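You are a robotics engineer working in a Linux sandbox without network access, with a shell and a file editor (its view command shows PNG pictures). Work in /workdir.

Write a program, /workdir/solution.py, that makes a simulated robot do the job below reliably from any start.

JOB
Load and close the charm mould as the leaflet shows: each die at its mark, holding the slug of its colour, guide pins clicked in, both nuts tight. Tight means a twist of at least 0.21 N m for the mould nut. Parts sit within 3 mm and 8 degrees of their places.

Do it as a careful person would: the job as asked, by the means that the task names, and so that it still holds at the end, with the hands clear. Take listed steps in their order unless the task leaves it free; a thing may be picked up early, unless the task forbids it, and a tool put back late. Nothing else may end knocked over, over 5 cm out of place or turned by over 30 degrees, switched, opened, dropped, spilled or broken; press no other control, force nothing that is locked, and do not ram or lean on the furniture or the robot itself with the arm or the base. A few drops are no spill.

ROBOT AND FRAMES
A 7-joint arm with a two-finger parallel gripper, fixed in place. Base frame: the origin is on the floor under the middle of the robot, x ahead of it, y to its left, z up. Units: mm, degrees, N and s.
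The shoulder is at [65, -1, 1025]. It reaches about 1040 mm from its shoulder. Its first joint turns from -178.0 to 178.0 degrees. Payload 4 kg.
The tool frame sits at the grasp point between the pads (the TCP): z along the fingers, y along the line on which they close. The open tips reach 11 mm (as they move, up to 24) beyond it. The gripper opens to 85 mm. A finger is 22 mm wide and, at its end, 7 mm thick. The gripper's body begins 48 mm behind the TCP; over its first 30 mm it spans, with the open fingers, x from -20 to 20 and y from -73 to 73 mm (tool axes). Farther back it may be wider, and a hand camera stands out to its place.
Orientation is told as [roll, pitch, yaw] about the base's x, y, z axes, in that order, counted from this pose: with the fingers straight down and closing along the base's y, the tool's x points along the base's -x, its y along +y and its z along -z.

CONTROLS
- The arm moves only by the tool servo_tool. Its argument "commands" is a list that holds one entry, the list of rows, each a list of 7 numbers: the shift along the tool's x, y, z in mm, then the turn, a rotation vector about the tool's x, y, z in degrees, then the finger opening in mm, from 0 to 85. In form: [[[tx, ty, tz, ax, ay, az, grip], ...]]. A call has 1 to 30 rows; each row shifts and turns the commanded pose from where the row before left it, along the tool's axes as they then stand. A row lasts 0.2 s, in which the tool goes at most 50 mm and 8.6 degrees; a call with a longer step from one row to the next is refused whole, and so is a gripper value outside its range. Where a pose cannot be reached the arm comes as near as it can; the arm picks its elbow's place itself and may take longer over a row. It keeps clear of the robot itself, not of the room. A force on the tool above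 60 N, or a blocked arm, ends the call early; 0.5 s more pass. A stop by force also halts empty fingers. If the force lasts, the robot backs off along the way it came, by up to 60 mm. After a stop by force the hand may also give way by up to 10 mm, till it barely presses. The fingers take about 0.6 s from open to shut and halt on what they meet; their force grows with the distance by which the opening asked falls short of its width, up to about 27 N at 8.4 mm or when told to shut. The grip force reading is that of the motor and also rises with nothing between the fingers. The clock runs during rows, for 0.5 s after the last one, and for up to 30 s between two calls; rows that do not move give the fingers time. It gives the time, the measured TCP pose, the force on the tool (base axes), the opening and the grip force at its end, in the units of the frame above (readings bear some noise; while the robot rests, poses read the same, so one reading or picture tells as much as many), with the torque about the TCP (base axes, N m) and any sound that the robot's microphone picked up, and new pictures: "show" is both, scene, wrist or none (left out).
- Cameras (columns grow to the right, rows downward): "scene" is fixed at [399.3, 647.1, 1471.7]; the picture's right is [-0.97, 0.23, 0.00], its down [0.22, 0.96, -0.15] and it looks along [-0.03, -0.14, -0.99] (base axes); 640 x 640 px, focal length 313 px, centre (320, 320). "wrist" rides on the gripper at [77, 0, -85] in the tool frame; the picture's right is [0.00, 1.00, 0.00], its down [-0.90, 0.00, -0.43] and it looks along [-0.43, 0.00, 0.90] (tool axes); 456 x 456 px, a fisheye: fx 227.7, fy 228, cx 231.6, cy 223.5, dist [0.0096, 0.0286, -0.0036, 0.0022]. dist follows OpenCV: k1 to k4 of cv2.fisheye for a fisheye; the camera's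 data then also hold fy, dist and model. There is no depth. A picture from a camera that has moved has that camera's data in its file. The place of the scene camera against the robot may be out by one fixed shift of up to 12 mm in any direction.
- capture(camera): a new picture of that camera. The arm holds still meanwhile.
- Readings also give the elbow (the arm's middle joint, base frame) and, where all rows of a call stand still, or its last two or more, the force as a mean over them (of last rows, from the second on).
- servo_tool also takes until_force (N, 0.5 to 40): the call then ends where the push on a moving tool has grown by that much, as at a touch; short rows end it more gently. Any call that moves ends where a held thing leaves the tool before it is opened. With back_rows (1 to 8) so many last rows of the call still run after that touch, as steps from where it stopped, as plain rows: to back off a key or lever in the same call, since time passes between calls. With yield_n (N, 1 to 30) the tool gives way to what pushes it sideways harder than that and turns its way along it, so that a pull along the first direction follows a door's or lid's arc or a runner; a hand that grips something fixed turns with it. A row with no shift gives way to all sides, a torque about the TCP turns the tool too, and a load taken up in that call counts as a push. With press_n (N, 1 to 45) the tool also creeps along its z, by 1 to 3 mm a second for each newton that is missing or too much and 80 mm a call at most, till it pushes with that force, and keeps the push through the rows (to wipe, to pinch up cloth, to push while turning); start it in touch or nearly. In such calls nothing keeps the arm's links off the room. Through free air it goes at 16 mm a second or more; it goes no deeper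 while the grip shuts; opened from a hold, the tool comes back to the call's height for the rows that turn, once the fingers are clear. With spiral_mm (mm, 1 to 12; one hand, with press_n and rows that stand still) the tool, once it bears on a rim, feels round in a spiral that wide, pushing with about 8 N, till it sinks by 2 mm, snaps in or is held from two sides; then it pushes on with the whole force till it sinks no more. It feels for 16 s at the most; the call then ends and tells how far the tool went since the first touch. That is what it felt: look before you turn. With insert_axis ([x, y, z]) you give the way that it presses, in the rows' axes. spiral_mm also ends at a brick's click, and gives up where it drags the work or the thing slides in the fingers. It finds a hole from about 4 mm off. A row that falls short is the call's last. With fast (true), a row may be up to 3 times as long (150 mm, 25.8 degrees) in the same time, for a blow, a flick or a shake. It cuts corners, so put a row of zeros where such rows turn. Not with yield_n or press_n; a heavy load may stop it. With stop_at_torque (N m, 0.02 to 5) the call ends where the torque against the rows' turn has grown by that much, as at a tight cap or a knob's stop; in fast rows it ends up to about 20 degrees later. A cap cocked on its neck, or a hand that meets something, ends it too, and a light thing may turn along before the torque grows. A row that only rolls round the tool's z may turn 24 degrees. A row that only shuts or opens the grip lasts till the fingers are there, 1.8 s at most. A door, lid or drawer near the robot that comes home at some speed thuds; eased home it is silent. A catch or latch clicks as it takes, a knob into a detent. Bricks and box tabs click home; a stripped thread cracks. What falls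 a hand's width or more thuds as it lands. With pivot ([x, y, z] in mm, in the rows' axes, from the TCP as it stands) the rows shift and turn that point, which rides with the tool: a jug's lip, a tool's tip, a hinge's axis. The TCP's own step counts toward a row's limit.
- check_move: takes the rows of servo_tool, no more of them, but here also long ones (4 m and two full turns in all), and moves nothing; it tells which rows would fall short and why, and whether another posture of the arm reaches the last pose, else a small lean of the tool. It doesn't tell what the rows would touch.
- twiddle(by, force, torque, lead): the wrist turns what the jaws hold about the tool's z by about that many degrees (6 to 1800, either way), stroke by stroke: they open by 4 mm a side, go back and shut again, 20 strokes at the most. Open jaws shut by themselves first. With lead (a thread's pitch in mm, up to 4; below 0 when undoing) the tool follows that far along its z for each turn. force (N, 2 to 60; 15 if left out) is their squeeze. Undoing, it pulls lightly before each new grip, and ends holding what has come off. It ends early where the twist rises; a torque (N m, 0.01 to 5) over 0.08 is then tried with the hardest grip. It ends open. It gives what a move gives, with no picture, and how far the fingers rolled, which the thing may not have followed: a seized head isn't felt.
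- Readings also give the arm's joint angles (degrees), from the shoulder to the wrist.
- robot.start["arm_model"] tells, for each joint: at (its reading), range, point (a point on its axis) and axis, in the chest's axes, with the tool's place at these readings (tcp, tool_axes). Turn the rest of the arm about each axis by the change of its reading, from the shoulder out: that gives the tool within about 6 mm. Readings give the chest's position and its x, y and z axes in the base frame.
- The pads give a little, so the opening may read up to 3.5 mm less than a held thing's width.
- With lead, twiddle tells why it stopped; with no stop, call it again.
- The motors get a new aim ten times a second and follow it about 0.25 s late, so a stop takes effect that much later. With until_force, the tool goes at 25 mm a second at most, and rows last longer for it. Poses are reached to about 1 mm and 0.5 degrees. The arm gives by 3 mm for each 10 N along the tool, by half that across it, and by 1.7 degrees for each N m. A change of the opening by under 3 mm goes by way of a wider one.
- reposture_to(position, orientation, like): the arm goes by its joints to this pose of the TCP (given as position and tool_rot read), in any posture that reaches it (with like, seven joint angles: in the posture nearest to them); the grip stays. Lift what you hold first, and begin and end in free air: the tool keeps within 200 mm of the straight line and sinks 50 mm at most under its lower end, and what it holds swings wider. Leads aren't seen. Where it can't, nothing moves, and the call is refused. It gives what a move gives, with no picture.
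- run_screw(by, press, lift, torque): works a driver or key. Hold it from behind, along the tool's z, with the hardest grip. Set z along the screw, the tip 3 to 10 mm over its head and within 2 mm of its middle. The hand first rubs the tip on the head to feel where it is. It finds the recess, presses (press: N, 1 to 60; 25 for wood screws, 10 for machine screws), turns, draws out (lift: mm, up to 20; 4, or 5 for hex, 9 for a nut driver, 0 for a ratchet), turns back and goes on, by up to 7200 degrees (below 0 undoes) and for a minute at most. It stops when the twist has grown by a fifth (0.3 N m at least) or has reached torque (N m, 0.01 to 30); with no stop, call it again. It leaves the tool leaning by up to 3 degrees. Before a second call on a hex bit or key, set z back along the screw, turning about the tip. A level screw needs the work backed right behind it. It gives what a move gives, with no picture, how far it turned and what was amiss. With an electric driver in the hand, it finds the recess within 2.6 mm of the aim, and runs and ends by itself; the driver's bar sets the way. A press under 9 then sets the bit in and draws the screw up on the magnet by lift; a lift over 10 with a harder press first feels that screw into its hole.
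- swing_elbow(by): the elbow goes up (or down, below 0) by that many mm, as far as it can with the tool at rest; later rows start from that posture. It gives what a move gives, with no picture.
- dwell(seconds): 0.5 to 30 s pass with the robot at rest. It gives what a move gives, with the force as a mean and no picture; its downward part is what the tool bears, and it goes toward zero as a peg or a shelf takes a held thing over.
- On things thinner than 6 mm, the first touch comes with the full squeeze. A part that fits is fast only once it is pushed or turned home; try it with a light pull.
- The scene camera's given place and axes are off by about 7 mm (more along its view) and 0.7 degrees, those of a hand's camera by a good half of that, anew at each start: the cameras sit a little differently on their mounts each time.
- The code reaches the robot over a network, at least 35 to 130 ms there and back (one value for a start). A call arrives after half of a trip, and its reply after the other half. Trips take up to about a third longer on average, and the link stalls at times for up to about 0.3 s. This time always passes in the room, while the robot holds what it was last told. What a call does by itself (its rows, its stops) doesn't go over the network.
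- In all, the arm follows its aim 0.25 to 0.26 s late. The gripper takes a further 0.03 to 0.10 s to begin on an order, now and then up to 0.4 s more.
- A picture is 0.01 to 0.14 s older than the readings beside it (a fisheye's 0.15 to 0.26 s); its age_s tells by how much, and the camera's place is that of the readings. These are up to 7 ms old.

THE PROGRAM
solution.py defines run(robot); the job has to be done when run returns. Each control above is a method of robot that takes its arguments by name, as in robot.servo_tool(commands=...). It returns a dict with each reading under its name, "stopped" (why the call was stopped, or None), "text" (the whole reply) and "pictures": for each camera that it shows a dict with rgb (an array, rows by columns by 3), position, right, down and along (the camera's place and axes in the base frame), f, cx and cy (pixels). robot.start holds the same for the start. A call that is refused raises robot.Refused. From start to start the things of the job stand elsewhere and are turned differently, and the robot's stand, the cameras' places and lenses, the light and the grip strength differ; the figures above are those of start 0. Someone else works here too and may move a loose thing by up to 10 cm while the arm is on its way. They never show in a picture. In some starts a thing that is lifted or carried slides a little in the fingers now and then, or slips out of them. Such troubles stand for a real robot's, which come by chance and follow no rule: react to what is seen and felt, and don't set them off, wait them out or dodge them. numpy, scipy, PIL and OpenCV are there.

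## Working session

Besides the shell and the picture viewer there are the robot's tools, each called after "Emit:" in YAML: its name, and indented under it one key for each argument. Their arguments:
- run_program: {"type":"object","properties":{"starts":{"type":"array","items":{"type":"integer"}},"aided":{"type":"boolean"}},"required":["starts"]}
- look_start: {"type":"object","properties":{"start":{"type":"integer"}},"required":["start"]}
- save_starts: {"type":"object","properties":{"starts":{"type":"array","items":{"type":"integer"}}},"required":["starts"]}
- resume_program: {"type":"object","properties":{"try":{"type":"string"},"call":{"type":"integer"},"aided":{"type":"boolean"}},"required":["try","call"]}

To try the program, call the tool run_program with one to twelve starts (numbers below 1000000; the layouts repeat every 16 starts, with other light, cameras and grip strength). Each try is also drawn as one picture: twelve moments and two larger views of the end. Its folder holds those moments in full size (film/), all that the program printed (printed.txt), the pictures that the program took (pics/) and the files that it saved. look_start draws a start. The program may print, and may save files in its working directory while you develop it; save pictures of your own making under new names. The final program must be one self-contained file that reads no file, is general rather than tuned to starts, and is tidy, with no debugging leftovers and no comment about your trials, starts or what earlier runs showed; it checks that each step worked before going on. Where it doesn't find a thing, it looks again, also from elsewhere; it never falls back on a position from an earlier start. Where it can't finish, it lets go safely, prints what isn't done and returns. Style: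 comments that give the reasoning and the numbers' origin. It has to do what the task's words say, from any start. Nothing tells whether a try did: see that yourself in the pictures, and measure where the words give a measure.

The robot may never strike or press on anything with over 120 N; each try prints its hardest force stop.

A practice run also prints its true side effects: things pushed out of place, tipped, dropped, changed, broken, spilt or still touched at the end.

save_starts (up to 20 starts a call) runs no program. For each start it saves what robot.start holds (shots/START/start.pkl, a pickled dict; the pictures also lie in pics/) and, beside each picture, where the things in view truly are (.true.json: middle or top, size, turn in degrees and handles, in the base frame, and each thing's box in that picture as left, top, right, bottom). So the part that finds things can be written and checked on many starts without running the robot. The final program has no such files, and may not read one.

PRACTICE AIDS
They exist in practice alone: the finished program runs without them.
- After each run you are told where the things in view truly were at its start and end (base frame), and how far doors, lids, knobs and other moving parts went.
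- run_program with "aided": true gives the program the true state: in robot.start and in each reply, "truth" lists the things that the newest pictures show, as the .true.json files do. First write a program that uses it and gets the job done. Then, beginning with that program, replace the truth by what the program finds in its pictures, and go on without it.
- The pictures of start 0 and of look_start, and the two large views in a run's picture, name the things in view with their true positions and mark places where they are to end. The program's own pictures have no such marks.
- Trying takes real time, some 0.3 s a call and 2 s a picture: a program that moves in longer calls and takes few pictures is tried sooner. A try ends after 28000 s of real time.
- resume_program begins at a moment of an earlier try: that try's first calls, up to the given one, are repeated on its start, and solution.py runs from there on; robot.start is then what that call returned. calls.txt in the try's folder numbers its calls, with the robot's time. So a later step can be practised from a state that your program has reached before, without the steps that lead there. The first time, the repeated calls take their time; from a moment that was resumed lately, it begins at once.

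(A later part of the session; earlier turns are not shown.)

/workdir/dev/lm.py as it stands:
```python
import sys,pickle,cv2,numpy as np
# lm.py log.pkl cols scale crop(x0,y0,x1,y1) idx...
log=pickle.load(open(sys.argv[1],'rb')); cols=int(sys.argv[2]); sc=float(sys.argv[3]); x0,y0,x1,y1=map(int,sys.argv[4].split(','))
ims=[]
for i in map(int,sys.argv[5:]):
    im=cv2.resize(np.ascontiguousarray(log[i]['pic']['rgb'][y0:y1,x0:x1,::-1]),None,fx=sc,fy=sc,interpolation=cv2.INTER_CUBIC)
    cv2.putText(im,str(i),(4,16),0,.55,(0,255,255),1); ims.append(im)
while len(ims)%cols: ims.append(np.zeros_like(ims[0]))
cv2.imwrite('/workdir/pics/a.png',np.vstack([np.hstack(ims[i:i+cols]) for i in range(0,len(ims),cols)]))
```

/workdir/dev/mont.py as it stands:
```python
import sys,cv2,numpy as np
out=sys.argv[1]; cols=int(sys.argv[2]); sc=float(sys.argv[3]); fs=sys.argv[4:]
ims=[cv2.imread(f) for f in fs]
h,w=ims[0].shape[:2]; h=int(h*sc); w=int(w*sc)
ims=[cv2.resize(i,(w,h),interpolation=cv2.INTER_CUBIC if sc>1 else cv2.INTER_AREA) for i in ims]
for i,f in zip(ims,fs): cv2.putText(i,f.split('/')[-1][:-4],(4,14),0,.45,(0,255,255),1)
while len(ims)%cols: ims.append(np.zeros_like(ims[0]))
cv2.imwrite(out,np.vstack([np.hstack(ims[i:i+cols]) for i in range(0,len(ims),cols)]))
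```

Emit:
run_program:
  starts: [8,11,14]
  aided: true

```text
start 8: the program ran to its end; ended at 46 s after 23 calls; force stops 0; side effects: none; picture: runs/008_start8/film.png
truly, at the start (base frame, mm): mould base middle [237.0, 516.0, 822.0], turned 44.0 degrees; heart die middle [447.0, 190.0, 800.0], turned 144.0 degrees; plastic slug middle [410.0, 318.0, 796.0], turned 116.0 degrees; star die middle [368.0, 298.0, 800.0], turned 33.0 degrees; plastic slug middle [492.0, 226.0, 796.0], turned 101.0 degrees; flower die middle [467.0, 127.0, 797.0], turned 68.0 degrees; plastic slug middle [385.0, 346.0, 796.0], turned -45.0 degrees; butterfly die middle [380.0, 182.0, 791.0], turned -46.0 degrees; plastic slug middle [458.0, 273.0, 796.0], turned -45.0 degrees; pressure plate middle [520.0, 322.0, 814.0], turned -45.0 degrees; steel collar middle [283.0, 308.0, 785.0], turned -103.0 degrees; steel collar middle [499.0, 93.0, 785.0], turned 126.0 degrees; guide pin middle [661.0, 194.0, 817.0], turned -45.0 degrees; mould nut middle [532.0, 126.0, 794.0], turned -45.0 degrees; guide pin middle [622.0, 156.0, 817.0], turned -45.0 degrees; mould nut middle [542.0, 60.0, 791.0], turned -24.0 degrees
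truly, at the end (base frame, mm): mould base middle [237.0, 516.0, 822.0], turned 44.0 degrees; heart die middle [447.0, 189.0, 800.0], turned 144.0 degrees; plastic slug middle [410.0, 318.0, 796.0], turned 116.0 degrees; star die middle [368.0, 298.0, 800.0], turned 33.0 degrees; plastic slug middle [492.0, 226.0, 796.0], turned 101.0 degrees; flower die middle [467.0, 126.0, 797.0], turned 68.0 degrees; plastic slug middle [385.0, 346.0, 796.0], turned -45.0 degrees; butterfly die middle [380.0, 182.0, 791.0], turned -46.0 degrees; plastic slug middle [458.0, 273.0, 796.0], turned -45.0 degrees; pressure plate middle [520.0, 322.0, 814.0], turned -45.0 degrees; steel collar middle [283.0, 308.0, 785.0], turned -103.0 degrees; steel collar middle [499.0, 93.0, 785.0], turned 126.0 degrees; guide pin middle [661.0, 194.0, 817.0], turned -45.0 degrees; mould nut middle [533.0, 126.0, 794.0], turned -55.0 degrees; guide pin middle [622.0, 156.0, 817.0], turned -45.0 degrees; mould nut middle [542.0, 60.0, 791.0], turned -24.0 degrees
grip 10.1 [533.2, 126.6, 813.1] [0.0, 0.0, -120.1] F [-0.39, 0.36, 2.02] T [0.02, 0.0, 0.0] w 26.9 29.7 
above 15.8 [170.0, 423.9, 892.6] [0.1, -0.1, -120.1] F [-0.5, 0.6, -0.3] T [0.03, -0.03, 0.02] w 0.1 24.2 
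      [('base', [237.0, 516.0, 822.0], 44.0, 0, [780.0, 863.0])]
touch 17.2 [170.2, 425.5, 887.5] [0.0, -0.1, -120.1] F [-0.8, 0.0, 0.8] T [0.03, 0.0, 0.02] w 0.1 24.4 {'stopped in row 3': "the force on the tool changed by as much as was asked; the commanded pose now lies on the row's line, as far along as the tool got"}
      [('base', [237.0, 516.0, 822.0], 44.0, 0, [780.0, 863.0])]
spiral 34.5 [173.1, 422.8, 887.3] [-0.2, 0.3, -120.1] F [-0.09, 0.9, 6.02] T [0.09, 0.03, -0.01] w 0.1 24.7 {'the tool went since the first touch': [3.0, -2.4, -0.1]}
      [('base', [237.0, 516.0, 822.0], 44.0, 0, [780.0, 863.0])]
twiddle 36.7 [171.9, 421.2, 887.4] [0.0, -0.1, -120.1] F [-0.04, 0.4, 1.57] T [-0.01, 0.01, 0.0] w 0.1 24.9 {'fingers rolled': 0.0, 'strokes': 0}
      [('base', [237.0, 516.0, 822.0], 44.0, 0, [780.0, 863.0])]
twiddle 38.9 [172.0, 421.2, 887.4] [0.0, -0.1, -120.1] F [0.1, 0.13, -0.05] T [0.01, -0.03, 0.03] w 0.1 24.0 {'fingers rolled': 0.0, 'strokes': 0}
      [('base', [237.0, 516.0, 822.0], 44.0, 0, [780.0, 863.0])]
twiddle 41.1 [172.0, 421.2, 887.4] [0.0, -0.1, -120.1] F [0.4, 0.06, -0.1] T [-0.03, 0.01, 0.01] w 0.1 24.5 {'fingers rolled': 0.0, 'strokes': 0}
      [('base', [237.0, 516.0, 822.0], 44.0, 0, [780.0, 863.0])]
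twiddle 43.3 [172.0, 421.2, 887.4] [0.0, -0.1, -120.1] F [0.09, -0.09, -0.13] T [0.0, 0.02, -0.03] w 0.1 24.5 {'fingers rolled': 0.0, 'strokes': 0}
      [('base', [237.0, 516.0, 822.0], 44.0, 0, [780.0, 863.0])]
      [('base', [237.0, 516.0, 822.0], 44.0, 0, [780.0, 863.0])]

start 11: the program ran to its end; ended at 81 s after 35 calls; force stops 0; side effects: none; picture: runs/008_start11/film.png
truly, at the start (base frame, mm): mould base middle [162.0, 503.0, 822.0], turned -157.0 degrees; heart die middle [297.0, 219.0, 796.0], turned 113.0 degrees; plastic slug middle [315.0, 345.0, 796.0], turned -45.0 degrees; star die middle [189.0, 315.0, 791.0], turned 2.0 degrees; plastic slug middle [389.0, 272.0, 796.0], turned -45.0 degrees; flower die middle [379.0, 202.0, 800.0], turned -45.0 degrees; plastic slug middle [279.0, 382.0, 796.0], turned -45.0 degrees; butterfly die middle [261.0, 255.0, 796.0], turned 158.0 degrees; plastic slug middle [352.0, 308.0, 796.0], turned -45.0 degrees; pressure plate middle [414.0, 357.0, 814.0], turned -45.0 degrees; steel collar middle [401.0, 127.0, 785.0], turned -138.0 degrees; steel collar middle [567.0, 278.0, 785.0], turned -142.0 degrees; guide pin middle [555.0, 230.0, 817.0], turned -45.0 degrees; mould nut middle [426.0, 161.0, 794.0], turned -45.0 degrees; guide pin middle [516.0, 191.0, 817.0], turned -45.0 degrees; mould nut middle [485.0, 148.0, 794.0], turned 140.0 degrees
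truly, at the end (base frame, mm): mould base middle [163.0, 499.0, 822.0], turned -156.0 degrees; heart die middle [297.0, 219.0, 796.0], turned 113.0 degrees; plastic slug middle [315.0, 345.0, 796.0], turned -45.0 degrees; star die middle [189.0, 315.0, 791.0], turned 2.0 degrees; plastic slug middle [389.0, 272.0, 796.0], turned -45.0 degrees; flower die middle [379.0, 202.0, 800.0], turned -45.0 degrees; plastic slug middle [279.0, 382.0, 796.0], turned -45.0 degrees; butterfly die middle [261.0, 255.0, 796.0], turned 158.0 degrees; plastic slug middle [352.0, 308.0, 796.0], turned -45.0 degrees; pressure plate middle [414.0, 357.0, 814.0], turned -45.0 degrees; steel collar middle [401.0, 127.0, 785.0], turned -138.0 degrees; steel collar middle [567.0, 278.0, 785.0], turned -142.0 degrees; guide pin middle [555.0, 230.0, 817.0], turned -45.0 degrees; mould nut middle [68.0, 437.0, 857.0], turned 74.0 degrees; guide pin middle [516.0, 191.0, 817.0], turned -45.0 degrees; mould nut middle [485.0, 148.0, 794.0], turned 140.0 degrees
 sank and bears again, or is held from two sides; the commanded pose is now the measured one'}
      [('base', [163.0, 499.0, 822.0], -156.0, 0, [780.0, 863.0]), ('nut', [68.0, 437.0, 859.0], -52.0, 0, [854.0, 865.0])]
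turn 33.3 [67.2, 437.0, 878.0] [0.1, 0.9, -159.2] F [0.1, 0.2, 0.6] T [-0.03, -0.01, -0.01] w 26.1 31.5 
 back 36.3 [68.5, 436.5, 877.3] [0.3, 1.0, -79.1] F [0.6, -0.7, 0.2] T [-0.03, 0.04, -0.01] w 37.9 0.0 
      [('base', [163.0, 499.0, 822.0], -156.0, 0, [780.0, 863.0]), ('nut', [68.0, 437.0, 859.0], -92.0, 0, [854.0, 865.0])]
turn 39.5 [66.6, 437.1, 877.8] [0.4, 0.9, -159.3] F [-0.2, -0.3, 0.0] T [0.1, 0.04, -0.02] w 27.1 32.2 
 back 42.5 [67.5, 436.2, 878.1] [0.0, 1.0, -79.4] F [-0.3, -0.4, 0.3] T [-0.02, -0.01, 0.0] w 38.1 0.1 
turn 45.5 [67.4, 437.1, 877.9] [0.2, 1.1, -159.3] F [0.0, 0.4, 0.0] T [0.05, -0.01, 0.01] w 28.3 31.7 
 back 48.5 [67.7, 435.9, 878.0] [0.3, 0.9, -79.2] F [0.2, -0.6, -0.5] T [0.0, -0.05, 0.04] w 38.0 0.0 
      [('base', [163.0, 499.0, 822.0], -156.0, 0, [780.0, 863.0]), ('nut', [68.0, 437.0, 859.0], 107.0, 0, [853.0, 864.0])]
turn 51.8 [67.3, 437.2, 878.0] [0.4, 1.0, -159.3] F [-0.3, 0.0, -0.6] T [-0.01, -0.01, -0.01] w 27.4 32.0 
 back 54.8 [67.6, 436.8, 877.7] [0.3, 0.8, -79.3] F [1.1, -0.9, 1.0] T [-0.02, 0.01, -0.01] w 37.7 0.0 
turn 57.8 [67.7, 437.3, 877.6] [0.2, 0.7, -159.4] F [1.4, 1.8, 0.4] T [0.01, -0.03, 0.04] w 26.0 31.8 
 back 60.8 [67.4, 437.3, 877.2] [-0.1, 1.0, -79.4] F [-0.5, 0.3, 0.1] T [-0.02, -0.01, 0.02] w 37.9 0.0 
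      [('base', [163.0, 499.0, 822.0], -156.0, 0, [780.0, 863.0]), ('nut', [68.0, 437.0, 858.0], -46.0, 0, [853.0, 864.0])]
turn 64.0 [67.5, 437.2, 877.1] [0.1, 1.1, -159.6] F [2.3, 1.4, 0.2] T [-0.03, -0.02, -0.04] w 27.3 31.7 
 back 67.0 [67.8, 435.9, 878.2] [0.0, 0.9, -79.3] F [0.3, 0.5, -0.1] T [0.07, 0.02, 0.03] w 38.6 0.1 
turn 70.0 [67.2, 437.0, 877.8] [0.1, 0.9, -159.4] F [-0.1, -0.7, -0.2] T [-0.03, 0.01, -0.05] w 27.9 31.9 
 back 73.0 [66.6, 437.5, 878.2] [0.1, 1.0, -79.6] F [0.0, 0.7, -0.9] T [0.03, 0.0, 0.0] w 38.1 0.0 
      [('base', [163.0, 499.0, 822.0], -156.0, 0, [780.0, 863.0]), ('nut', [68.0, 437.0, 857.0], 153.0, 0, [852.0, 863.0])]
turn 76.2 [67.6, 437.1, 878.1] [0.2, 1.0, -159.4] F [0.0, -0.7, 0.6] T [0.0, -0.02, 0.0] w 27.5 31.9 
 back 79.3 [66.3, 436.6, 877.5] [0.2, 0.8, -79.4] F [-0.3, -0.2, -0.4] T [-0.04, 0.01, 0.0] w 37.4 0.0 
      [('base', [163.0, 499.0, 822.0], -156.0, 0, [780.0, 863.0]), ('nut', [68.0, 437.0, 857.0], 74.0, 0, [852.0, 863.0])]

start 14: the program ran to its end; ended at 75 s after 35 calls; force stops 0; side effects: none; picture: runs/008_start14/film.png
truly, at the start (base frame, mm): mould base middle [236.0, 504.0, 822.0], turned -100.0 degrees; heart die middle [454.0, 233.0, 800.0], turned -120.0 degrees; plastic slug middle [398.0, 348.0, 796.0], turned -44.0 degrees; star die middle [314.0, 360.0, 800.0], turned 121.0 degrees; plastic slug middle [473.0, 276.0, 796.0], turned -44.0 degrees; flower die middle [412.0, 176.0, 791.0], turned -134.0 degrees; plastic slug middle [361.0, 384.0, 796.0], turned -44.0 degrees; butterfly die middle [356.0, 219.0, 791.0], turned 159.0 degrees; plastic slug middle [436.0, 312.0, 796.0], turned -44.0 degrees; pressure plate middle [496.0, 362.0, 814.0], turned -44.0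 degrees; steel collar middle [545.0, 207.0, 794.0], turned 100.0 degrees; steel collar middle [585.0, 154.0, 794.0], turned -119.0 degrees; guide pin middle [640.0, 238.0, 817.0], turned -44.0 degrees; mould nut middle [512.0, 166.0, 794.0], turned -44.0 degrees; guide pin middle [602.0, 198.0, 817.0], turned -44.0 degrees; mould nut middle [470.0, 112.0, 785.0], turned 124.0 degrees
truly, at the end (base frame, mm): mould base middle [235.0, 504.0, 822.0], turned -99.0 degrees; heart die middle [454.0, 233.0, 800.0], turned -120.0 degrees; plastic slug middle [398.0, 348.0, 796.0], turned -44.0 degrees; star die middle [314.0, 360.0, 800.0], turned 121.0 degrees; plastic slug middle [473.0, 276.0, 796.0], turned -44.0 degrees; flower die middle [412.0, 176.0, 791.0], turned -134.0 degrees; plastic slug middle [361.0, 384.0, 796.0], turned -44.0 degrees; butterfly die middle [356.0, 219.0, 791.0], turned 159.0 degrees; plastic slug middle [436.0, 312.0, 796.0], turned -44.0 degrees; pressure plate middle [496.0, 362.0, 814.0], turned -44.0 degrees; steel collar middle [545.0, 207.0, 794.0], turned 100.0 degrees; steel collar middle [585.0, 154.0, 794.0], turned -119.0 degrees; guide pin middle [640.0, 238.0, 817.0], turned -44.0 degrees; mould nut middle [237.0, 617.0, 858.0], turned 72.0 degrees; guide pin middle [602.0, 198.0, 817.0], turned -44.0 degrees; mould nut middle [470.0, 112.0, 785.0], turned 124.0 degrees
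is held from two sides; the commanded pose is now the measured one'}
      [('base', [236.0, 504.0, 822.0], -100.0, 0, [780.0, 863.0]), ('nut', [238.0, 618.0, 861.0], -53.0, 7, [853.0, 869.0])]
turn 25.7 [230.3, 615.2, 882.0] [0.3, 26.4, -160.2] F [0.2, 0.2, 1.5] T [0.04, -0.06, 0.03] w 25.7 27.0 
 back 28.7 [237.4, 611.0, 882.1] [0.3, 26.4, -80.0] F [-0.8, 0.4, -0.6] T [0.0, -0.08, -0.01] w 38.0 0.0 
      [('base', [236.0, 504.0, 822.0], -100.0, 0, [780.0, 863.0]), ('nut', [238.0, 618.0, 860.0], -92.0, 0, [854.0, 865.0])]
turn 31.8 [230.3, 615.4, 881.9] [0.3, 26.2, -160.2] F [-1.3, 0.6, 0.5] T [-0.03, 0.01, -0.05] w 27.2 27.0 
 back 34.9 [238.2, 610.6, 881.3] [0.0, 26.2, -80.0] F [0.2, -0.1, 0.4] T [-0.02, -0.03, 0.0] w 38.3 0.0 
turn 37.9 [230.3, 615.3, 880.6] [0.0, 26.2, -160.2] F [1.0, 2.6, 0.1] T [0.0, 0.02, 0.07] w 28.0 26.1 
 back 41.0 [238.7, 610.9, 882.3] [0.2, 26.1, -80.3] F [-1.2, 0.2, -0.4] T [-0.04, -0.01, -0.03] w 37.9 0.0 
      [('base', [236.0, 504.0, 822.0], -99.0, 0, [780.0, 863.0]), ('nut', [237.0, 618.0, 859.0], 108.0, 0, [854.0, 865.0])]
turn 44.1 [230.6, 615.5, 881.8] [0.2, 26.1, -160.4] F [2.4, 1.8, -0.2] T [0.0, 0.03, 0.0] w 27.5 26.8 
 back 47.1 [237.6, 610.8, 882.2] [0.2, 26.1, -80.2] F [1.0, 0.4, 0.7] T [0.01, -0.04, 0.0] w 37.4 0.1 
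turn 50.1 [230.1, 615.3, 882.0] [0.1, 26.0, -160.3] F [-0.6, 0.3, -0.8] T [-0.09, 0.01, 0.01] w 26.0 26.8 
 back 53.1 [237.8, 610.6, 881.4] [0.0, 26.5, -80.2] F [-0.2, 0.9, 0.6] T [0.0, -0.03, -0.01] w 38.0 0.0 
      [('base', [235.0, 504.0, 822.0], -99.0, 0, [780.0, 863.0]), ('nut', [237.0, 618.0, 859.0], -48.0, 0, [853.0, 864.0])]
turn 56.2 [230.3, 615.1, 881.5] [0.3, 26.8, -160.2] F [-1.3, 3.2, 0.7] T [-0.05, -0.03, -0.03] w 26.9 26.7 
 back 59.2 [237.7, 610.7, 882.2] [0.1, 26.4, -80.3] F [-0.2, 0.5, 0.3] T [-0.03, 0.01, -0.01] w 38.1 0.2 
turn 62.1 [230.4, 615.3, 882.0] [0.1, 26.4, -160.3] F [0.0, 3.5, 0.1] T [-0.02, 0.06, 0.05] w 28.1 26.8 
 back 65.3 [237.4, 611.2, 881.8] [0.2, 26.1, -80.3] F [-0.1, 0.1, 0.2] T [-0.01, 0.01, 0.02] w 37.9 0.0 
      [('base', [235.0, 504.0, 822.0], -99.0, 0, [780.0, 863.0]), ('nut', [237.0, 617.0, 858.0], 151.0, 0, [853.0, 864.0])]
turn 68.5 [230.6, 615.4, 881.7] [0.0, 26.0, -160.2] F [-1.2, 3.0, 0.1] T [-0.08, -0.05, 0.08] w 27.8 26.8 
 back 72.2 [238.3, 610.9, 880.5] [0.2, 26.2, -80.4] F [0.1, 0.1, -0.5] T [0.03, 0.0, 0.02] w 37.6 0.0 
      [('base', [235.0, 504.0, 822.0], -99.0, 0, [780.0, 863.0]), ('nut', [237.0, 617.0, 858.0], 72.0, 0, [852.0, 863.0])]
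```

```bash
cd /workdir/runs; ls -d 0*; for d in 008* 009* 010*; do echo $d; cat $d/printed.txt | cut -c1-260 | head -20; done
```

```text
002_start6
003_start0
004_start0
005_start8
006_start8
007_start8
008_start11
008_start14
008_start8
008_start11
grip 7.6 [425.4, 160.9, 814.2] [0.1, -0.2, -120.1] F [0.22, -0.05, 0.01] T [-0.03, 0.02, 0.01] w 26.9 31.6 
above 12.9 [66.8, 443.0, 892.5] [0.1, -0.1, -120.1] F [0.6, 0.2, 0.1] T [0.0, 0.02, 0.01] w 26.9 31.9 
      [('base', [162.0, 503.0, 822.0], -157.0, 0, [780.0, 863.0]), ('nut', [67.0, 443.0, 873.0], -45.0, 0, [868.0, 879.0])]
touch 14.7 [65.5, 443.6, 878.8] [0.1, -0.5, -120.1] F [-0.5, -2.2, 0.5] T [-0.03, 0.03, 0.01] w 26.1 32.3 {'stopped in row 5': "the force on the tool changed by as much as was asked; the commanded pose now lies on the row's line, as far along as the tool got"}
      [('base', [162.0, 502.0, 822.0], -157.0, 0, [780.0, 863.0]), ('nut', [65.0, 444.0, 859.0], -54.0, 0, [854.0, 865.0])]
spiral 31.6 [67.5, 436.7, 878.1] [0.1, 0.9, -119.4] F [-0.29, -0.52, 5.25] T [0.02, 0.04, -0.05] w 26.1 32.1 {'the tool went since the first touch': [2.1, -6.8, -0.9], 'stopped in row 3': 'it sank and bears again, or is held from two sides; the commanded pose 
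      [('base', [163.0, 499.0, 822.0], -156.0, 0, [780.0, 863.0]), ('nut', [68.0, 437.0, 859.0], -52.0, 0, [854.0, 865.0])]
turn 33.3 [67.2, 437.0, 878.0] [0.1, 0.9, -159.2] F [0.1, 0.2, 0.6] T [-0.03, -0.01, -0.01] w 26.1 31.5 
 back 36.3 [68.5, 436.5, 877.3] [0.3, 1.0, -79.1] F [0.6, -0.7, 0.2] T [-0.03, 0.04, -0.01] w 37.9 0.0 
      [('base', [163.0, 499.0, 822.0], -156.0, 0, [780.0, 863.0]), ('nut', [68.0, 437.0, 859.0], -92.0, 0, [854.0, 865.0])]
turn 39.5 [66.6, 437.1, 877.8] [0.4, 0.9, -159.3] F [-0.2, -0.3, 0.0] T [0.1, 0.04, -0.02] w 27.1 32.2 
 back 42.5 [67.5, 436.2, 878.1] [0.0, 1.0, -79.4] F [-0.3, -0.4, 0.3] T [-0.02, -0.01, 0.0] w 38.1 0.1 
turn 45.5 [67.4, 437.1, 877.9] [0.2, 1.1, -159.3] F [0.0, 0.4, 0.0] T [0.05, -0.01, 0.01] w 28.3 31.7 
 back 48.5 [67.7, 435.9, 878.0] [0.3, 0.9, -79.2] F [0.2, -0.6, -0.5] T [0.0, -0.05, 0.04] w 38.0 0.0 
      [('base', [163.0, 499.0, 822.0], -156.0, 0, [780.0, 863.0]), ('nut', [68.0, 437.0, 859.0], 107.0, 0, [853.0, 864.0])]
turn 51.8 [67.3, 437.2, 878.0] [0.4, 1.0, -159.3] F [-0.3, 0.0, -0.6] T [-0.01, -0.01, -0.01] w 27.4 32.0 
 back 54.8 [67.6, 436.8, 877.7] [0.3, 0.8, -79.3] F [1.1, -0.9, 1.0] T [-0.02, 0.01, -0.01] w 37.7 0.0 
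turn 57.8 [67.7, 437.3, 877.6] [0.2, 0.7, -159.4] F [1.4, 1.8, 0.4] T [0.01, -0.03, 0.04] w 26.0 31.8 
 back 60.8 [67.4, 437.3, 877.2] [-0.1, 1.0, -79.4] F [-0.5, 0.3, 0.1] T [-0.02, -0.01, 0.02] w 37.9 0.0 
      [('base', [163.0, 499.0, 822.0], -156.0, 0, [780.0, 863.0]), ('nut', [68.0, 437.0, 858.0], -46.0, 0, [853.0, 864.0])]
008_start14
grip 8.8 [509.5, 159.5, 815.0] [0.0, 25.3, -120.0] F [-1.1, -1.83, 11.76] T [0.01, 0.07, 0.01] w 27.6 26.7 
above 16.5 [235.9, 613.5, 891.7] [-0.2, 25.1, -120.1] F [0.2, 1.7, 0.7] T [-0.01, 0.02, 0.0] w 27.6 26.5 
      [('base', [236.0, 504.0, 822.0], -100.0, 0, [780.0, 863.0]), ('nut', [240.0, 620.0, 871.0], -45.0, 0, [865.0, 876.0])]
touch 17.7 [236.0, 613.8, 889.5] [-0.2, 25.1, -120.1] F [0.7, -0.7, -0.1] T [0.01, 0.03, -0.01] w 26.8 27.0 {'stopped in row 2': "the force on the tool changed by as much as was asked; the commanded pose now lies on the row's line, as far along as the tool got
      [('base', [236.0, 504.0, 822.0], -100.0, 0, [780.0, 863.0]), ('nut', [239.0, 620.0, 869.0], -45.0, 2, [863.0, 875.0])]
spiral 24.0 [233.5, 611.2, 881.9] [0.4, 26.3, -120.1] F [0.6, -0.46, 4.78] T [0.06, -0.08, 0.01] w 25.7 26.7 {'the tool went since the first touch': [-2.7, -2.7, -7.6], 'stopped in row 3': 'it sank and bears again, or is held from two sides; the commanded pose
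      [('base', [236.0, 504.0, 822.0], -100.0, 0, [780.0, 863.0]), ('nut', [238.0, 618.0, 861.0], -53.0, 7, [853.0, 869.0])]
turn 25.7 [230.3, 615.2, 882.0] [0.3, 26.4, -160.2] F [0.2, 0.2, 1.5] T [0.04, -0.06, 0.03] w 25.7 27.0 
 back 28.7 [237.4, 611.0, 882.1] [0.3, 26.4, -80.0] F [-0.8, 0.4, -0.6] T [0.0, -0.08, -0.01] w 38.0 0.0 
      [('base', [236.0, 504.0, 822.0], -100.0, 0, [780.0, 863.0]), ('nut', [238.0, 618.0, 860.0], -92.0, 0, [854.0, 865.0])]
turn 31.8 [230.3, 615.4, 881.9] [0.3, 26.2, -160.2] F [-1.3, 0.6, 0.5] T [-0.03, 0.01, -0.05] w 27.2 27.0 
 back 34.9 [238.2, 610.6, 881.3] [0.0, 26.2, -80.0] F [0.2, -0.1, 0.4] T [-0.02, -0.03, 0.0] w 38.3 0.0 
turn 37.9 [230.3, 615.3, 880.6] [0.0, 26.2, -160.2] F [1.0, 2.6, 0.1] T [0.0, 0.02, 0.07] w 28.0 26.1 
 back 41.0 [238.7, 610.9, 882.3] [0.2, 26.1, -80.3] F [-1.2, 0.2, -0.4] T [-0.04, -0.01, -0.03] w 37.9 0.0 
      [('base', [236.0, 504.0, 822.0], -99.0, 0, [780.0, 863.0]), ('nut', [237.0, 618.0, 859.0], 108.0, 0, [854.0, 865.0])]
turn 44.1 [230.6, 615.5, 881.8] [0.2, 26.1, -160.4] F [2.4, 1.8, -0.2] T [0.0, 0.03, 0.0] w 27.5 26.8 
 back 47.1 [237.6, 610.8, 882.2] [0.2, 26.1, -80.2] F [1.0, 0.4, 0.7] T [0.01, -0.04, 0.0] w 37.4 0.1 
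turn 50.1 [230.1, 615.3, 882.0] [0.1, 26.0, -160.3] F [-0.6, 0.3, -0.8] T [-0.09, 0.01, 0.01] w 26.0 26.8 
 back 53.1 [237.8, 610.6, 881.4] [0.0, 26.5, -80.2] F [-0.2, 0.9, 0.6] T [0.0, -0.03, -0.01] w 38.0 0.0 
      [('base', [235.0, 504.0, 822.0], -99.0, 0, [780.0, 863.0]), ('nut', [237.0, 618.0, 859.0], -48.0, 0, [853.0, 864.0])]
008_start8
grip 10.1 [533.2, 126.6, 813.1] [0.0, 0.0, -120.1] F [-0.39, 0.36, 2.02] T [0.02, 0.0, 0.0] w 26.9 29.7 
above 15.8 [170.0, 423.9, 892.6] [0.1, -0.1, -120.1] F [-0.5, 0.6, -0.3] T [0.03, -0.03, 0.02] w 0.1 24.2 
      [('base', [237.0, 516.0, 822.0], 44.0, 0, [780.0, 863.0])]
touch 17.2 [170.2, 425.5, 887.5] [0.0, -0.1, -120.1] F [-0.8, 0.0, 0.8] T [0.03, 0.0, 0.02] w 0.1 24.4 {'stopped in row 3': "the force on the tool changed by as much as was asked; the commanded pose now lies on the row's line, as far along as the tool got"}
      [('base', [237.0, 516.0, 822.0], 44.0, 0, [780.0, 863.0])]
spiral 34.5 [173.1, 422.8, 887.3] [-0.2, 0.3, -120.1] F [-0.09, 0.9, 6.02] T [0.09, 0.03, -0.01] w 0.1 24.7 {'the tool went since the first touch': [3.0, -2.4, -0.1]}
      [('base', [237.0, 516.0, 822.0], 44.0, 0, [780.0, 863.0])]
twiddle 36.7 [171.9, 421.2, 887.4] [0.0, -0.1, -120.1] F [-0.04, 0.4, 1.57] T [-0.01, 0.01, 0.0] w 0.1 24.9 {'fingers rolled': 0.0, 'strokes': 0}
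      [('base', [237.0, 516.0, 822.0], 44.0, 0, [780.0, 863.0])]
twiddle 38.9 [172.0, 421.2, 887.4] [0.0, -0.1, -120.1] F [0.1, 0.13, -0.05] T [0.01, -0.03, 0.03] w 0.1 24.0 {'fingers rolled': 0.0, 'strokes': 0}
      [('base', [237.0, 516.0, 822.0], 44.0, 0, [780.0, 863.0])]
twiddle 41.1 [172.0, 421.2, 887.4] [0.0, -0.1, -120.1] F [0.4, 0.06, -0.1] T [-0.03, 0.01, 0.01] w 0.1 24.5 {'fingers rolled': 0.0, 'strokes': 0}
      [('base', [237.0, 516.0, 822.0], 44.0, 0, [780.0, 863.0])]
twiddle 43.3 [172.0, 421.2, 887.4] [0.0, -0.1, -120.1] F [0.09, -0.09, -0.13] T [0.0, 0.02, -0.03] w 0.1 24.5 {'fingers rolled': 0.0, 'strokes': 0}
      [('base', [237.0, 516.0, 822.0], 44.0, 0, [780.0, 863.0])]
      [('base', [237.0, 516.0, 822.0], 44.0, 0, [780.0, 863.0])]
009*
010*cat: '009*/printed.txt': No such file or directory
cat: '010*/printed.txt': No such file or directory
```

```bash
mkdir -p /workdir/dev/src; cd /workdir/dev
cat > src/a_motion.py <<'E'
import itertools

import cv2
import numpy as np
from scipy import ndimage
from scipy.optimize import least_squares
from scipy.spatial.transform import Rotation

UP = np.array([0.0, 0.0, 1.0])
FINGERS_DOWN = np.diag([-1.0, 1.0, -1.0])


def turn(axis, degrees):
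    return Rotation.from_rotvec(np.asarray(axis, float) * degrees, degrees=True).as_matrix()


def rotvec(matrix):
    return Rotation.from_matrix(matrix).as_rotvec(degrees=True)


def unit(v):
    return v / (np.linalg.norm(v, axis=-1, keepdims=True) + 1e-12)


def wrap(degrees):
    return (degrees + 180.0) % 360.0 - 180.0


def angle(a, b):
    return np.degrees(np.arccos(np.clip(unit(a) @ unit(b), -1.0, 1.0)))


def swing(a, b):
    """The smallest turn that takes direction a to direction b."""
    return turn(unit(np.cross(a, b)), angle(a, b))


def hand_axes(yaw, lean=0.0):
    """Fingers down, leaning about the closing line; a positive lean lifts the camera."""
    return turn(UP, yaw) @ turn([0, 1, 0], lean) @ FINGERS_DOWN


class Arm:
    def __init__(self, robot):
        self.robot = robot
        self.reply = robot.start
        self.opening = 85.0
        model = robot.start["arm_model"]
        joints = np.array(model["point"], float)
        self.shoulder = np.array([*joints[0, :2], joints[1, 2]]) + robot.start["chest position"]
        self.upper = np.linalg.norm(joints[3] - joints[1])
        self.fore = np.linalg.norm(joints[5] - joints[3])
        self.hand = np.linalg.norm(np.array(model["tcp"]) - joints[5])
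        self.sync()

    @property
    def position(self):
        return np.array(self.reply["position"], float)

    @property
    def axes(self):
        return Rotation.from_euler("xyz", self.reply["tool_rot"], degrees=True).as_matrix() @ FINGERS_DOWN

    def sync(self):
        self.aim, self.aim_axes = self.position, self.axes

    def bearing(self, p):
        return np.degrees(np.arctan2(p[1] - self.shoulder[1], p[0] - self.shoulder[0]))

    def split(self, p, axes):
        tilt = swing(-UP, axes[:, 2])
        flat = tilt.T @ axes
        yaw = np.degrees(np.arctan2(-flat[0, 1], flat[1, 1]))
        middle = self.bearing(p) - 180.0
        return middle + wrap(yaw - middle), rotvec(tilt)

    def send(self, rows, **options):
        rows = [[float(v) for v in row] for row in rows]
        self.reply = self.robot.servo_tool(commands=[rows], **options)
        for row in rows:
            self.aim = self.aim + self.aim_axes @ row[:3]
            self.aim_axes = self.aim_axes @ turn(row[3:6], 1.0)
        if self.reply["stopped"] or np.linalg.norm(self.position - self.aim) > 2.5:
            self.sync()
        return self.reply

    def move(self, p, axes, step=48.0, still=0):
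        p = np.asarray(p, float)
        (y0, t0), (y1, t1) = self.split(self.aim, self.aim_axes), self.split(p, axes)
        n = int(max(1, np.ceil(np.linalg.norm(p - self.aim) / step), np.ceil(np.hypot(y1 - y0, np.linalg.norm(t1 - t0)) / 8.0)))
        rows, at, R = [], self.aim, self.aim_axes
        for s in np.arange(1, n + 1) / n:
            q, Q = self.aim + s * (p - self.aim), turn(t0 + s * (t1 - t0), 1.0) @ hand_axes(y0 + s * (y1 - y0))
            rows.append([*(R.T @ (q - at)), *rotvec(R.T @ Q), self.opening])
            at, R = q, Q
        rows += [[0] * 6 + [self.opening]] * still
        for k in range(0, len(rows), 30):
            self.send(rows[k:k + 30])
E
cat > x7.py <<'E'
import pickle,time
def run(robot):
    t0=time.time()
    a=Arm(robot); log=[dict(tag='start',pic=robot.start['pictures']['wrist'],read={k:v for k,v in robot.start.items() if k!='pictures'})]; things={}
    def note(T):
        for t in T:
            for k,o in things.items():
                if o['name']==t['name'] and np.linalg.norm(np.array(o['centre'])-t['centre'])<15: things[k]=t; break
            else: things[len(things)]=t
    note(robot.start['truth'])
    def shot(tag,p,R):
        a.move(p,R); short=[k for k in a.reply if 'reach' in k]
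        r=robot.capture(camera='wrist'); note(r['truth'])
        log.append(dict(tag=tag,pic=r['pictures']['wrist'],read={k:v for k,v in a.reply.items() if k!='pictures'},truth=r['truth']))
        if short or a.reply['stopped']: print(tag,short,a.reply['stopped'],a.reply['joint angles'])
    def cam(tag,c,yaw,lean=0):
        R=hand_axes(yaw,lean); shot(tag,np.array(c,float)-R@[77,0,-85],R)
    def pol(b,r,z): return a.shoulder*[1,1,0]+[r*np.cos(np.radians(b)),r*np.sin(np.radians(b)),z]
    a.move([*a.position[:2],1080],a.axes)
    for b,r,z,dy,lean in [(45,480,1150,-45,0),(62,560,1140,-110,0),(68,620,1130,-180,15),(45,620,1100,-180,0),(20,600,1100,-180,0),(25,520,1100,-260,0),(45,520,1110,-225,-15)]:
        cam('survey',pol(b,r,z),b+dy,lean)
    first=lambda n:[t for t in list(things.values()) if n in t['name']]
    def yawfor(c,y,step):
        m=a.bearing(c)-180; return m+((y-m+step/2)%step-step/2)
    b=first('base')[0]; c=np.array(b['centre']); Y=yawfor(c,b['yaw'],180)
    cam('base',[c[0],c[1],1060],Y,15)
    cam('base',[c[0],c[1],1010],Y,15)
    for t in first('die')+first('slug')+first('collar')+first('nut'):
        c=np.array(t['centre'],float); Y=yawfor(c,t['yaw'] if 'die' in t['name'] else a.bearing(c),90)
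        if a.position[2]>930: a.move([c[0],c[1],930],hand_axes(Y))
        shot(t['name'],[c[0],c[1],885],hand_axes(Y))
        if 'die' in t['name']:
            cam(t['name']+' top',[c[0],c[1],c[2]+140],Y); a.move([*a.position[:2],885],a.axes)
    for t in first('pin'):
        c=np.array(t['centre'],float); a.move([*a.position[:2],905],a.axes); shot('pin',[c[0],c[1],905],hand_axes(a.bearing(c)-180))
    for t in first('plate'):
        c=np.array(t['centre'],float); shot('plate',[c[0],c[1],930],hand_axes(yawfor(c,t['yaw'],180)))
    pickle.dump(log,open('log.pkl','wb'))
    print(t0%10000,time.time()%10000,a.reply['joint angles'])
E
cat src/a_motion.py x7.py > ../solution.py
```

```text
(no output)
```

Emit:
run_program:
  starts: [18,22,23,24]
  aided: true

```text
start 18: the program ran to its end; ended at 55 s after 63 calls; force stops 0; side effects: none; picture: runs/009_start18/film.png
truly, at the start (base frame, mm): mould base middle [205.0, 693.0, 822.0], turned -136.0 degrees; heart die middle [440.0, 354.0, 800.0], turned -45.0 degrees; plastic slug middle [415.0, 466.0, 796.0], turned 139.0 degrees; star die middle [337.0, 452.0, 800.0], turned -57.0 degrees; plastic slug middle [496.0, 366.0, 796.0], turned -94.0 degrees; flower die middle [455.0, 253.0, 791.0], turned 35.0 degrees; plastic slug middle [384.0, 488.0, 796.0], turned -45.0 degrees; butterfly die middle [382.0, 421.0, 800.0], turned 141.0 degrees; plastic slug middle [458.0, 415.0, 796.0], turned -45.0 degrees; pressure plate middle [520.0, 463.0, 814.0], turned -45.0 degrees; steel collar middle [359.0, 333.0, 785.0], turned -162.0 degrees; steel collar middle [523.0, 206.0, 785.0], turned -16.0 degrees; guide pin middle [661.0, 336.0, 817.0], turned -45.0 degrees; mould nut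 middle [522.0, 289.0, 794.0], turned 0.0 degrees; guide pin middle [622.0, 297.0, 817.0], turned -45.0 degrees; mould nut middle [597.0, 243.0, 794.0], turned 155.0 degrees
truly, at the end (base frame, mm): mould base middle [205.0, 693.0, 822.0], turned -136.0 degrees; heart die middle [440.0, 354.0, 800.0], turned -45.0 degrees; plastic slug middle [415.0, 466.0, 796.0], turned 139.0 degrees; star die middle [337.0, 452.0, 800.0], turned -57.0 degrees; plastic slug middle [496.0, 366.0, 796.0], turned -94.0 degrees; flower die middle [455.0, 253.0, 791.0], turned 35.0 degrees; plastic slug middle [384.0, 488.0, 796.0], turned -45.0 degrees; butterfly die middle [382.0, 421.0, 800.0], turned 141.0 degrees; plastic slug middle [458.0, 415.0, 796.0], turned -45.0 degrees; pressure plate middle [520.0, 463.0, 814.0], turned -45.0 degrees; steel collar middle [359.0, 333.0, 785.0], turned -162.0 degrees; steel collar middle [523.0, 206.0, 785.0], turned -16.0 degrees; guide pin middle [661.0, 336.0, 817.0], turned -45.0 degrees; mould nut middle [522.0, 289.0, 794.0], turned 0.0 degrees; guide pin middle [622.0, 297.0, 817.0], turned -45.0 degrees; mould nut middle [597.0, 243.0, 794.0], turned 155.0 degrees
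survey ['out of reach, approached as far as the arm can'] None [96.9, 10.0, -3.1, 90.8, 0.5, 79.1, 80.0]
survey ['out of reach, approached as far as the arm can'] None [96.9, 10.0, -3.1, 90.8, 0.5, 79.1, 80.0]
7498.304708242416 7614.164520025253 [47.6, 54.2, 8.3, 41.5, -6.8, 84.6, 92.7]

start 22: the program ran to its end; ended at 64 s after 63 calls; force stops 0; side effects: none; picture: runs/009_start22/film.png
truly, at the start (base frame, mm): mould base middle [286.0, 619.0, 822.0], turned 11.0 degrees; heart die middle [358.0, 280.0, 791.0], turned -26.0 degrees; plastic slug middle [386.0, 416.0, 796.0], turned -45.0 degrees; star die middle [314.0, 409.0, 800.0], turned -45.0 degrees; plastic slug middle [459.0, 342.0, 796.0], turned -45.0 degrees; flower die middle [421.0, 236.0, 796.0], turned -24.0 degrees; plastic slug middle [331.0, 454.0, 796.0], turned 47.0 degrees; butterfly die middle [305.0, 340.0, 791.0], turned 47.0 degrees; plastic slug middle [423.0, 379.0, 796.0], turned -45.0 degrees; pressure plate middle [484.0, 428.0, 814.0], turned -45.0 degrees; steel collar middle [575.0, 294.0, 794.0], turned 40.0 degrees; steel collar middle [634.0, 353.0, 789.0], turned 124.0 degrees; guide pin middle [626.0, 301.0, 817.0], turned -45.0 degrees; mould nut middle [496.0, 232.0, 794.0], turned -45.0 degrees; guide pin middle [587.0, 262.0, 817.0], turned -45.0 degrees; mould nut middle [484.0, 158.0, 785.0], turned -175.0 degrees
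truly, at the end (base frame, mm): mould base middle [286.0, 619.0, 822.0], turned 11.0 degrees; heart die middle [358.0, 280.0, 791.0], turned -26.0 degrees; plastic slug middle [386.0, 416.0, 796.0], turned -45.0 degrees; star die middle [314.0, 409.0, 800.0], turned -45.0 degrees; plastic slug middle [459.0, 342.0, 796.0], turned -45.0 degrees; flower die middle [421.0, 236.0, 796.0], turned -24.0 degrees; plastic slug middle [331.0, 454.0, 796.0], turned 47.0 degrees; butterfly die middle [305.0, 340.0, 791.0], turned 47.0 degrees; plastic slug middle [423.0, 379.0, 796.0], turned -45.0 degrees; pressure plate middle [484.0, 428.0, 814.0], turned -45.0 degrees; steel collar middle [575.0, 294.0, 794.0], turned 40.0 degrees; steel collar middle [634.0, 353.0, 789.0], turned 124.0 degrees; guide pin middle [626.0, 301.0, 817.0], turned -45.0 degrees; mould nut middle [496.0, 232.0, 794.0], turned -45.0 degrees; guide pin middle [587.0, 262.0, 817.0], turned -45.0 degrees; mould nut middle [484.0, 158.0, 785.0], turned -175.0 degrees
7501.3751311302185 7627.665777683258 [27.2, 52.0, -44.5, 58.6, 33.8, 80.7, 70.6]

start 23: the program ran to its end; ended at 64 s after 63 calls; force stops 0; side effects: none; picture: runs/009_start23/film.png
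truly, at the start (base frame, mm): mould base middle [224.0, 672.0, 822.0], turned -131.0 degrees; heart die middle [347.0, 320.0, 797.0], turned -105.0 degrees; plastic slug middle [351.0, 451.0, 796.0], turned -45.0 degrees; star die middle [224.0, 458.0, 796.0], turned -57.0 degrees; plastic slug middle [424.0, 378.0, 796.0], turned -45.0 degrees; flower die middle [414.0, 308.0, 800.0], turned -45.0 degrees; plastic slug middle [299.0, 496.0, 796.0], turned -59.0 degrees; butterfly die middle [298.0, 369.0, 797.0], turned 128.0 degrees; plastic slug middle [387.0, 415.0, 796.0], turned -45.0 degrees; pressure plate middle [449.0, 463.0, 814.0], turned -45.0 degrees; steel collar middle [390.0, 246.0, 785.0], turned -159.0 degrees; guide pin middle [590.0, 336.0, 817.0], turned -45.0 degrees; mould nut middle [461.0, 267.0, 794.0], turned -45.0 degrees; guide pin middle [551.0, 297.0, 817.0], turned -45.0 degrees; mould nut middle [443.0, 214.0, 785.0], turned -166.0 degrees; mould parts board middle [438.0, 389.0, 791.0], turned -45.0 degrees
truly, at the end (base frame, mm): mould base middle [224.0, 672.0, 822.0], turned -131.0 degrees; heart die middle [347.0, 320.0, 797.0], turned -105.0 degrees; plastic slug middle [351.0, 451.0, 796.0], turned -45.0 degrees; star die middle [224.0, 458.0, 796.0], turned -57.0 degrees; plastic slug middle [424.0, 378.0, 796.0], turned -45.0 degrees; flower die middle [414.0, 308.0, 800.0], turned -45.0 degrees; plastic slug middle [299.0, 496.0, 796.0], turned -59.0 degrees; butterfly die middle [298.0, 369.0, 797.0], turned 128.0 degrees; plastic slug middle [387.0, 415.0, 796.0], turned -45.0 degrees; pressure plate middle [449.0, 463.0, 814.0], turned -45.0 degrees; steel collar middle [636.0, 354.0, 785.0], turned -149.0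 degrees; steel collar middle [390.0, 246.0, 785.0], turned -159.0 degrees; guide pin middle [590.0, 336.0, 817.0], turned -45.0 degrees; mould nut middle [461.0, 267.0, 794.0], turned -45.0 degrees; guide pin middle [551.0, 297.0, 817.0], turned -45.0 degrees; mould nut middle [443.0, 214.0, 785.0], turned -166.0 degrees
7502.0120413303375 7626.7098116874695 [40.6, 47.7, -21.9, 58.4, 16.9, 76.6, 75.1]

start 24: the program ran to its end; ended at 68 s after 64 calls; force stops 0; side effects: none; picture: runs/009_start24/film.png
truly, at the start (base frame, mm): mould base middle [236.0, 516.0, 822.0], turned 44.0 degrees; heart die middle [447.0, 190.0, 800.0], turned 144.0 degrees; plastic slug middle [410.0, 318.0, 796.0], turned 116.0 degrees; star die middle [368.0, 299.0, 800.0], turned 33.0 degrees; plastic slug middle [492.0, 226.0, 796.0], turned 101.0 degrees; flower die middle [467.0, 127.0, 797.0], turned 68.0 degrees; plastic slug middle [385.0, 347.0, 796.0], turned -45.0 degrees; butterfly die middle [380.0, 182.0, 791.0], turned -46.0 degrees; plastic slug middle [458.0, 273.0, 796.0], turned -45.0 degrees; pressure plate middle [520.0, 322.0, 814.0], turned -45.0 degrees; steel collar middle [283.0, 308.0, 785.0], turned -103.0 degrees; steel collar middle [499.0, 94.0, 785.0], turned 126.0 degrees; guide pin middle [661.0, 195.0, 817.0], turned -45.0 degrees; mould nut middle [532.0, 126.0, 794.0], turned -45.0 degrees; guide pin middle [622.0, 156.0, 817.0], turned -45.0 degrees; mould nut middle [542.0, 60.0, 791.0], turned -24.0 degrees
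truly, at the end (base frame, mm): mould base middle [236.0, 516.0, 822.0], turned 44.0 degrees; heart die middle [447.0, 190.0, 800.0], turned 144.0 degrees; plastic slug middle [410.0, 318.0, 796.0], turned 116.0 degrees; star die middle [368.0, 299.0, 800.0], turned 33.0 degrees; plastic slug middle [492.0, 226.0, 796.0], turned 101.0 degrees; flower die middle [467.0, 127.0, 797.0], turned 68.0 degrees; plastic slug middle [385.0, 347.0, 796.0], turned -45.0 degrees; butterfly die middle [380.0, 182.0, 791.0], turned -46.0 degrees; plastic slug middle [458.0, 273.0, 796.0], turned -45.0 degrees; pressure plate middle [520.0, 322.0, 814.0], turned -45.0 degrees; steel collar middle [283.0, 308.0, 785.0], turned -103.0 degrees; steel collar middle [499.0, 94.0, 785.0], turned 126.0 degrees; guide pin middle [661.0, 195.0, 817.0], turned -45.0 degrees; mould nut middle [532.0, 126.0, 794.0], turned -45.0 degrees; guide pin middle [622.0, 156.0, 817.0], turned -45.0 degrees; mould nut middle [542.0, 60.0, 791.0], turned -24.0 degrees
7499.083625555038 7630.285012483597 [43.6, 39.9, 16.3, 71.4, -11.0, 70.3, -72.1]
```

```bash
ls -l --time-style=full-iso /workdir/runs/009*/log.pkl
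```

```text
-rw-r--r-- 1 agent agent 18267158 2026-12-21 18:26:54.160797502 +0000 /workdir/runs/009_start18/log.pkl
-rw-r--r-- 1 agent agent 18266804 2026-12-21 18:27:07.660796903 +0000 /workdir/runs/009_start22/log.pkl
-rw-r--r-- 1 agent agent 18267011 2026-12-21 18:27:06.704796946 +0000 /workdir/runs/009_start23/log.pkl
-rw-r--r-- 1 agent agent 18266995 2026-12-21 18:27:10.280796787 +0000 /workdir/runs/009_start24/log.pkl
```

```bash
cd /workdir; python3 - <<'E'
import pickle
log=pickle.load(open('runs/009_start18/log.pkl','rb'))
for l in log[:4]: print(l['read']['position'],l['read']['tool_rot'],l['read']['joint angles'],[v for k,v in l['read'].items() if 'reach' in k])
E
python3 dev/lm.py runs/009_start22/log.pkl 4 .85 0,0,456,380 1 2 3 4 5 6 7 8; cp pics/a.png pics/b.png; python3 dev/mont.py pics/a.png 3 0.7 runs/009_start18/film/00* runs/009_start18/film/03* runs/009_start18/film/02*
```

```text
[-4.2, 376.3, 1068.6] [0.1, 0.0, 0.1] [97.0, 10.1, -3.0, 91.1, 0.5, 78.7, 80.0] []
[-4.0, 376.2, 1071.1] [0.1, 0.0, 0.1] [96.9, 10.0, -3.1, 90.8, 0.5, 79.1, 80.0] ["row 1 (row 1: the arm would meet the robot's body; short by 45.0 mm and 0.0 degrees)"]
[-4.0, 376.2, 1071.0] [0.1, 0.0, 0.1] [96.9, 10.0, -3.1, 90.8, 0.5, 79.1, 80.0] ["row 1 (row 1: the arm would meet the robot's body; short by 48.0 mm and 6.0 degrees)"]
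[270.2, 523.3, 1023.9] [-0.1, 14.9, -112.3] [81.6, 26.0, 21.4, 80.2, -11.9, 60.9, 8.8] []
```

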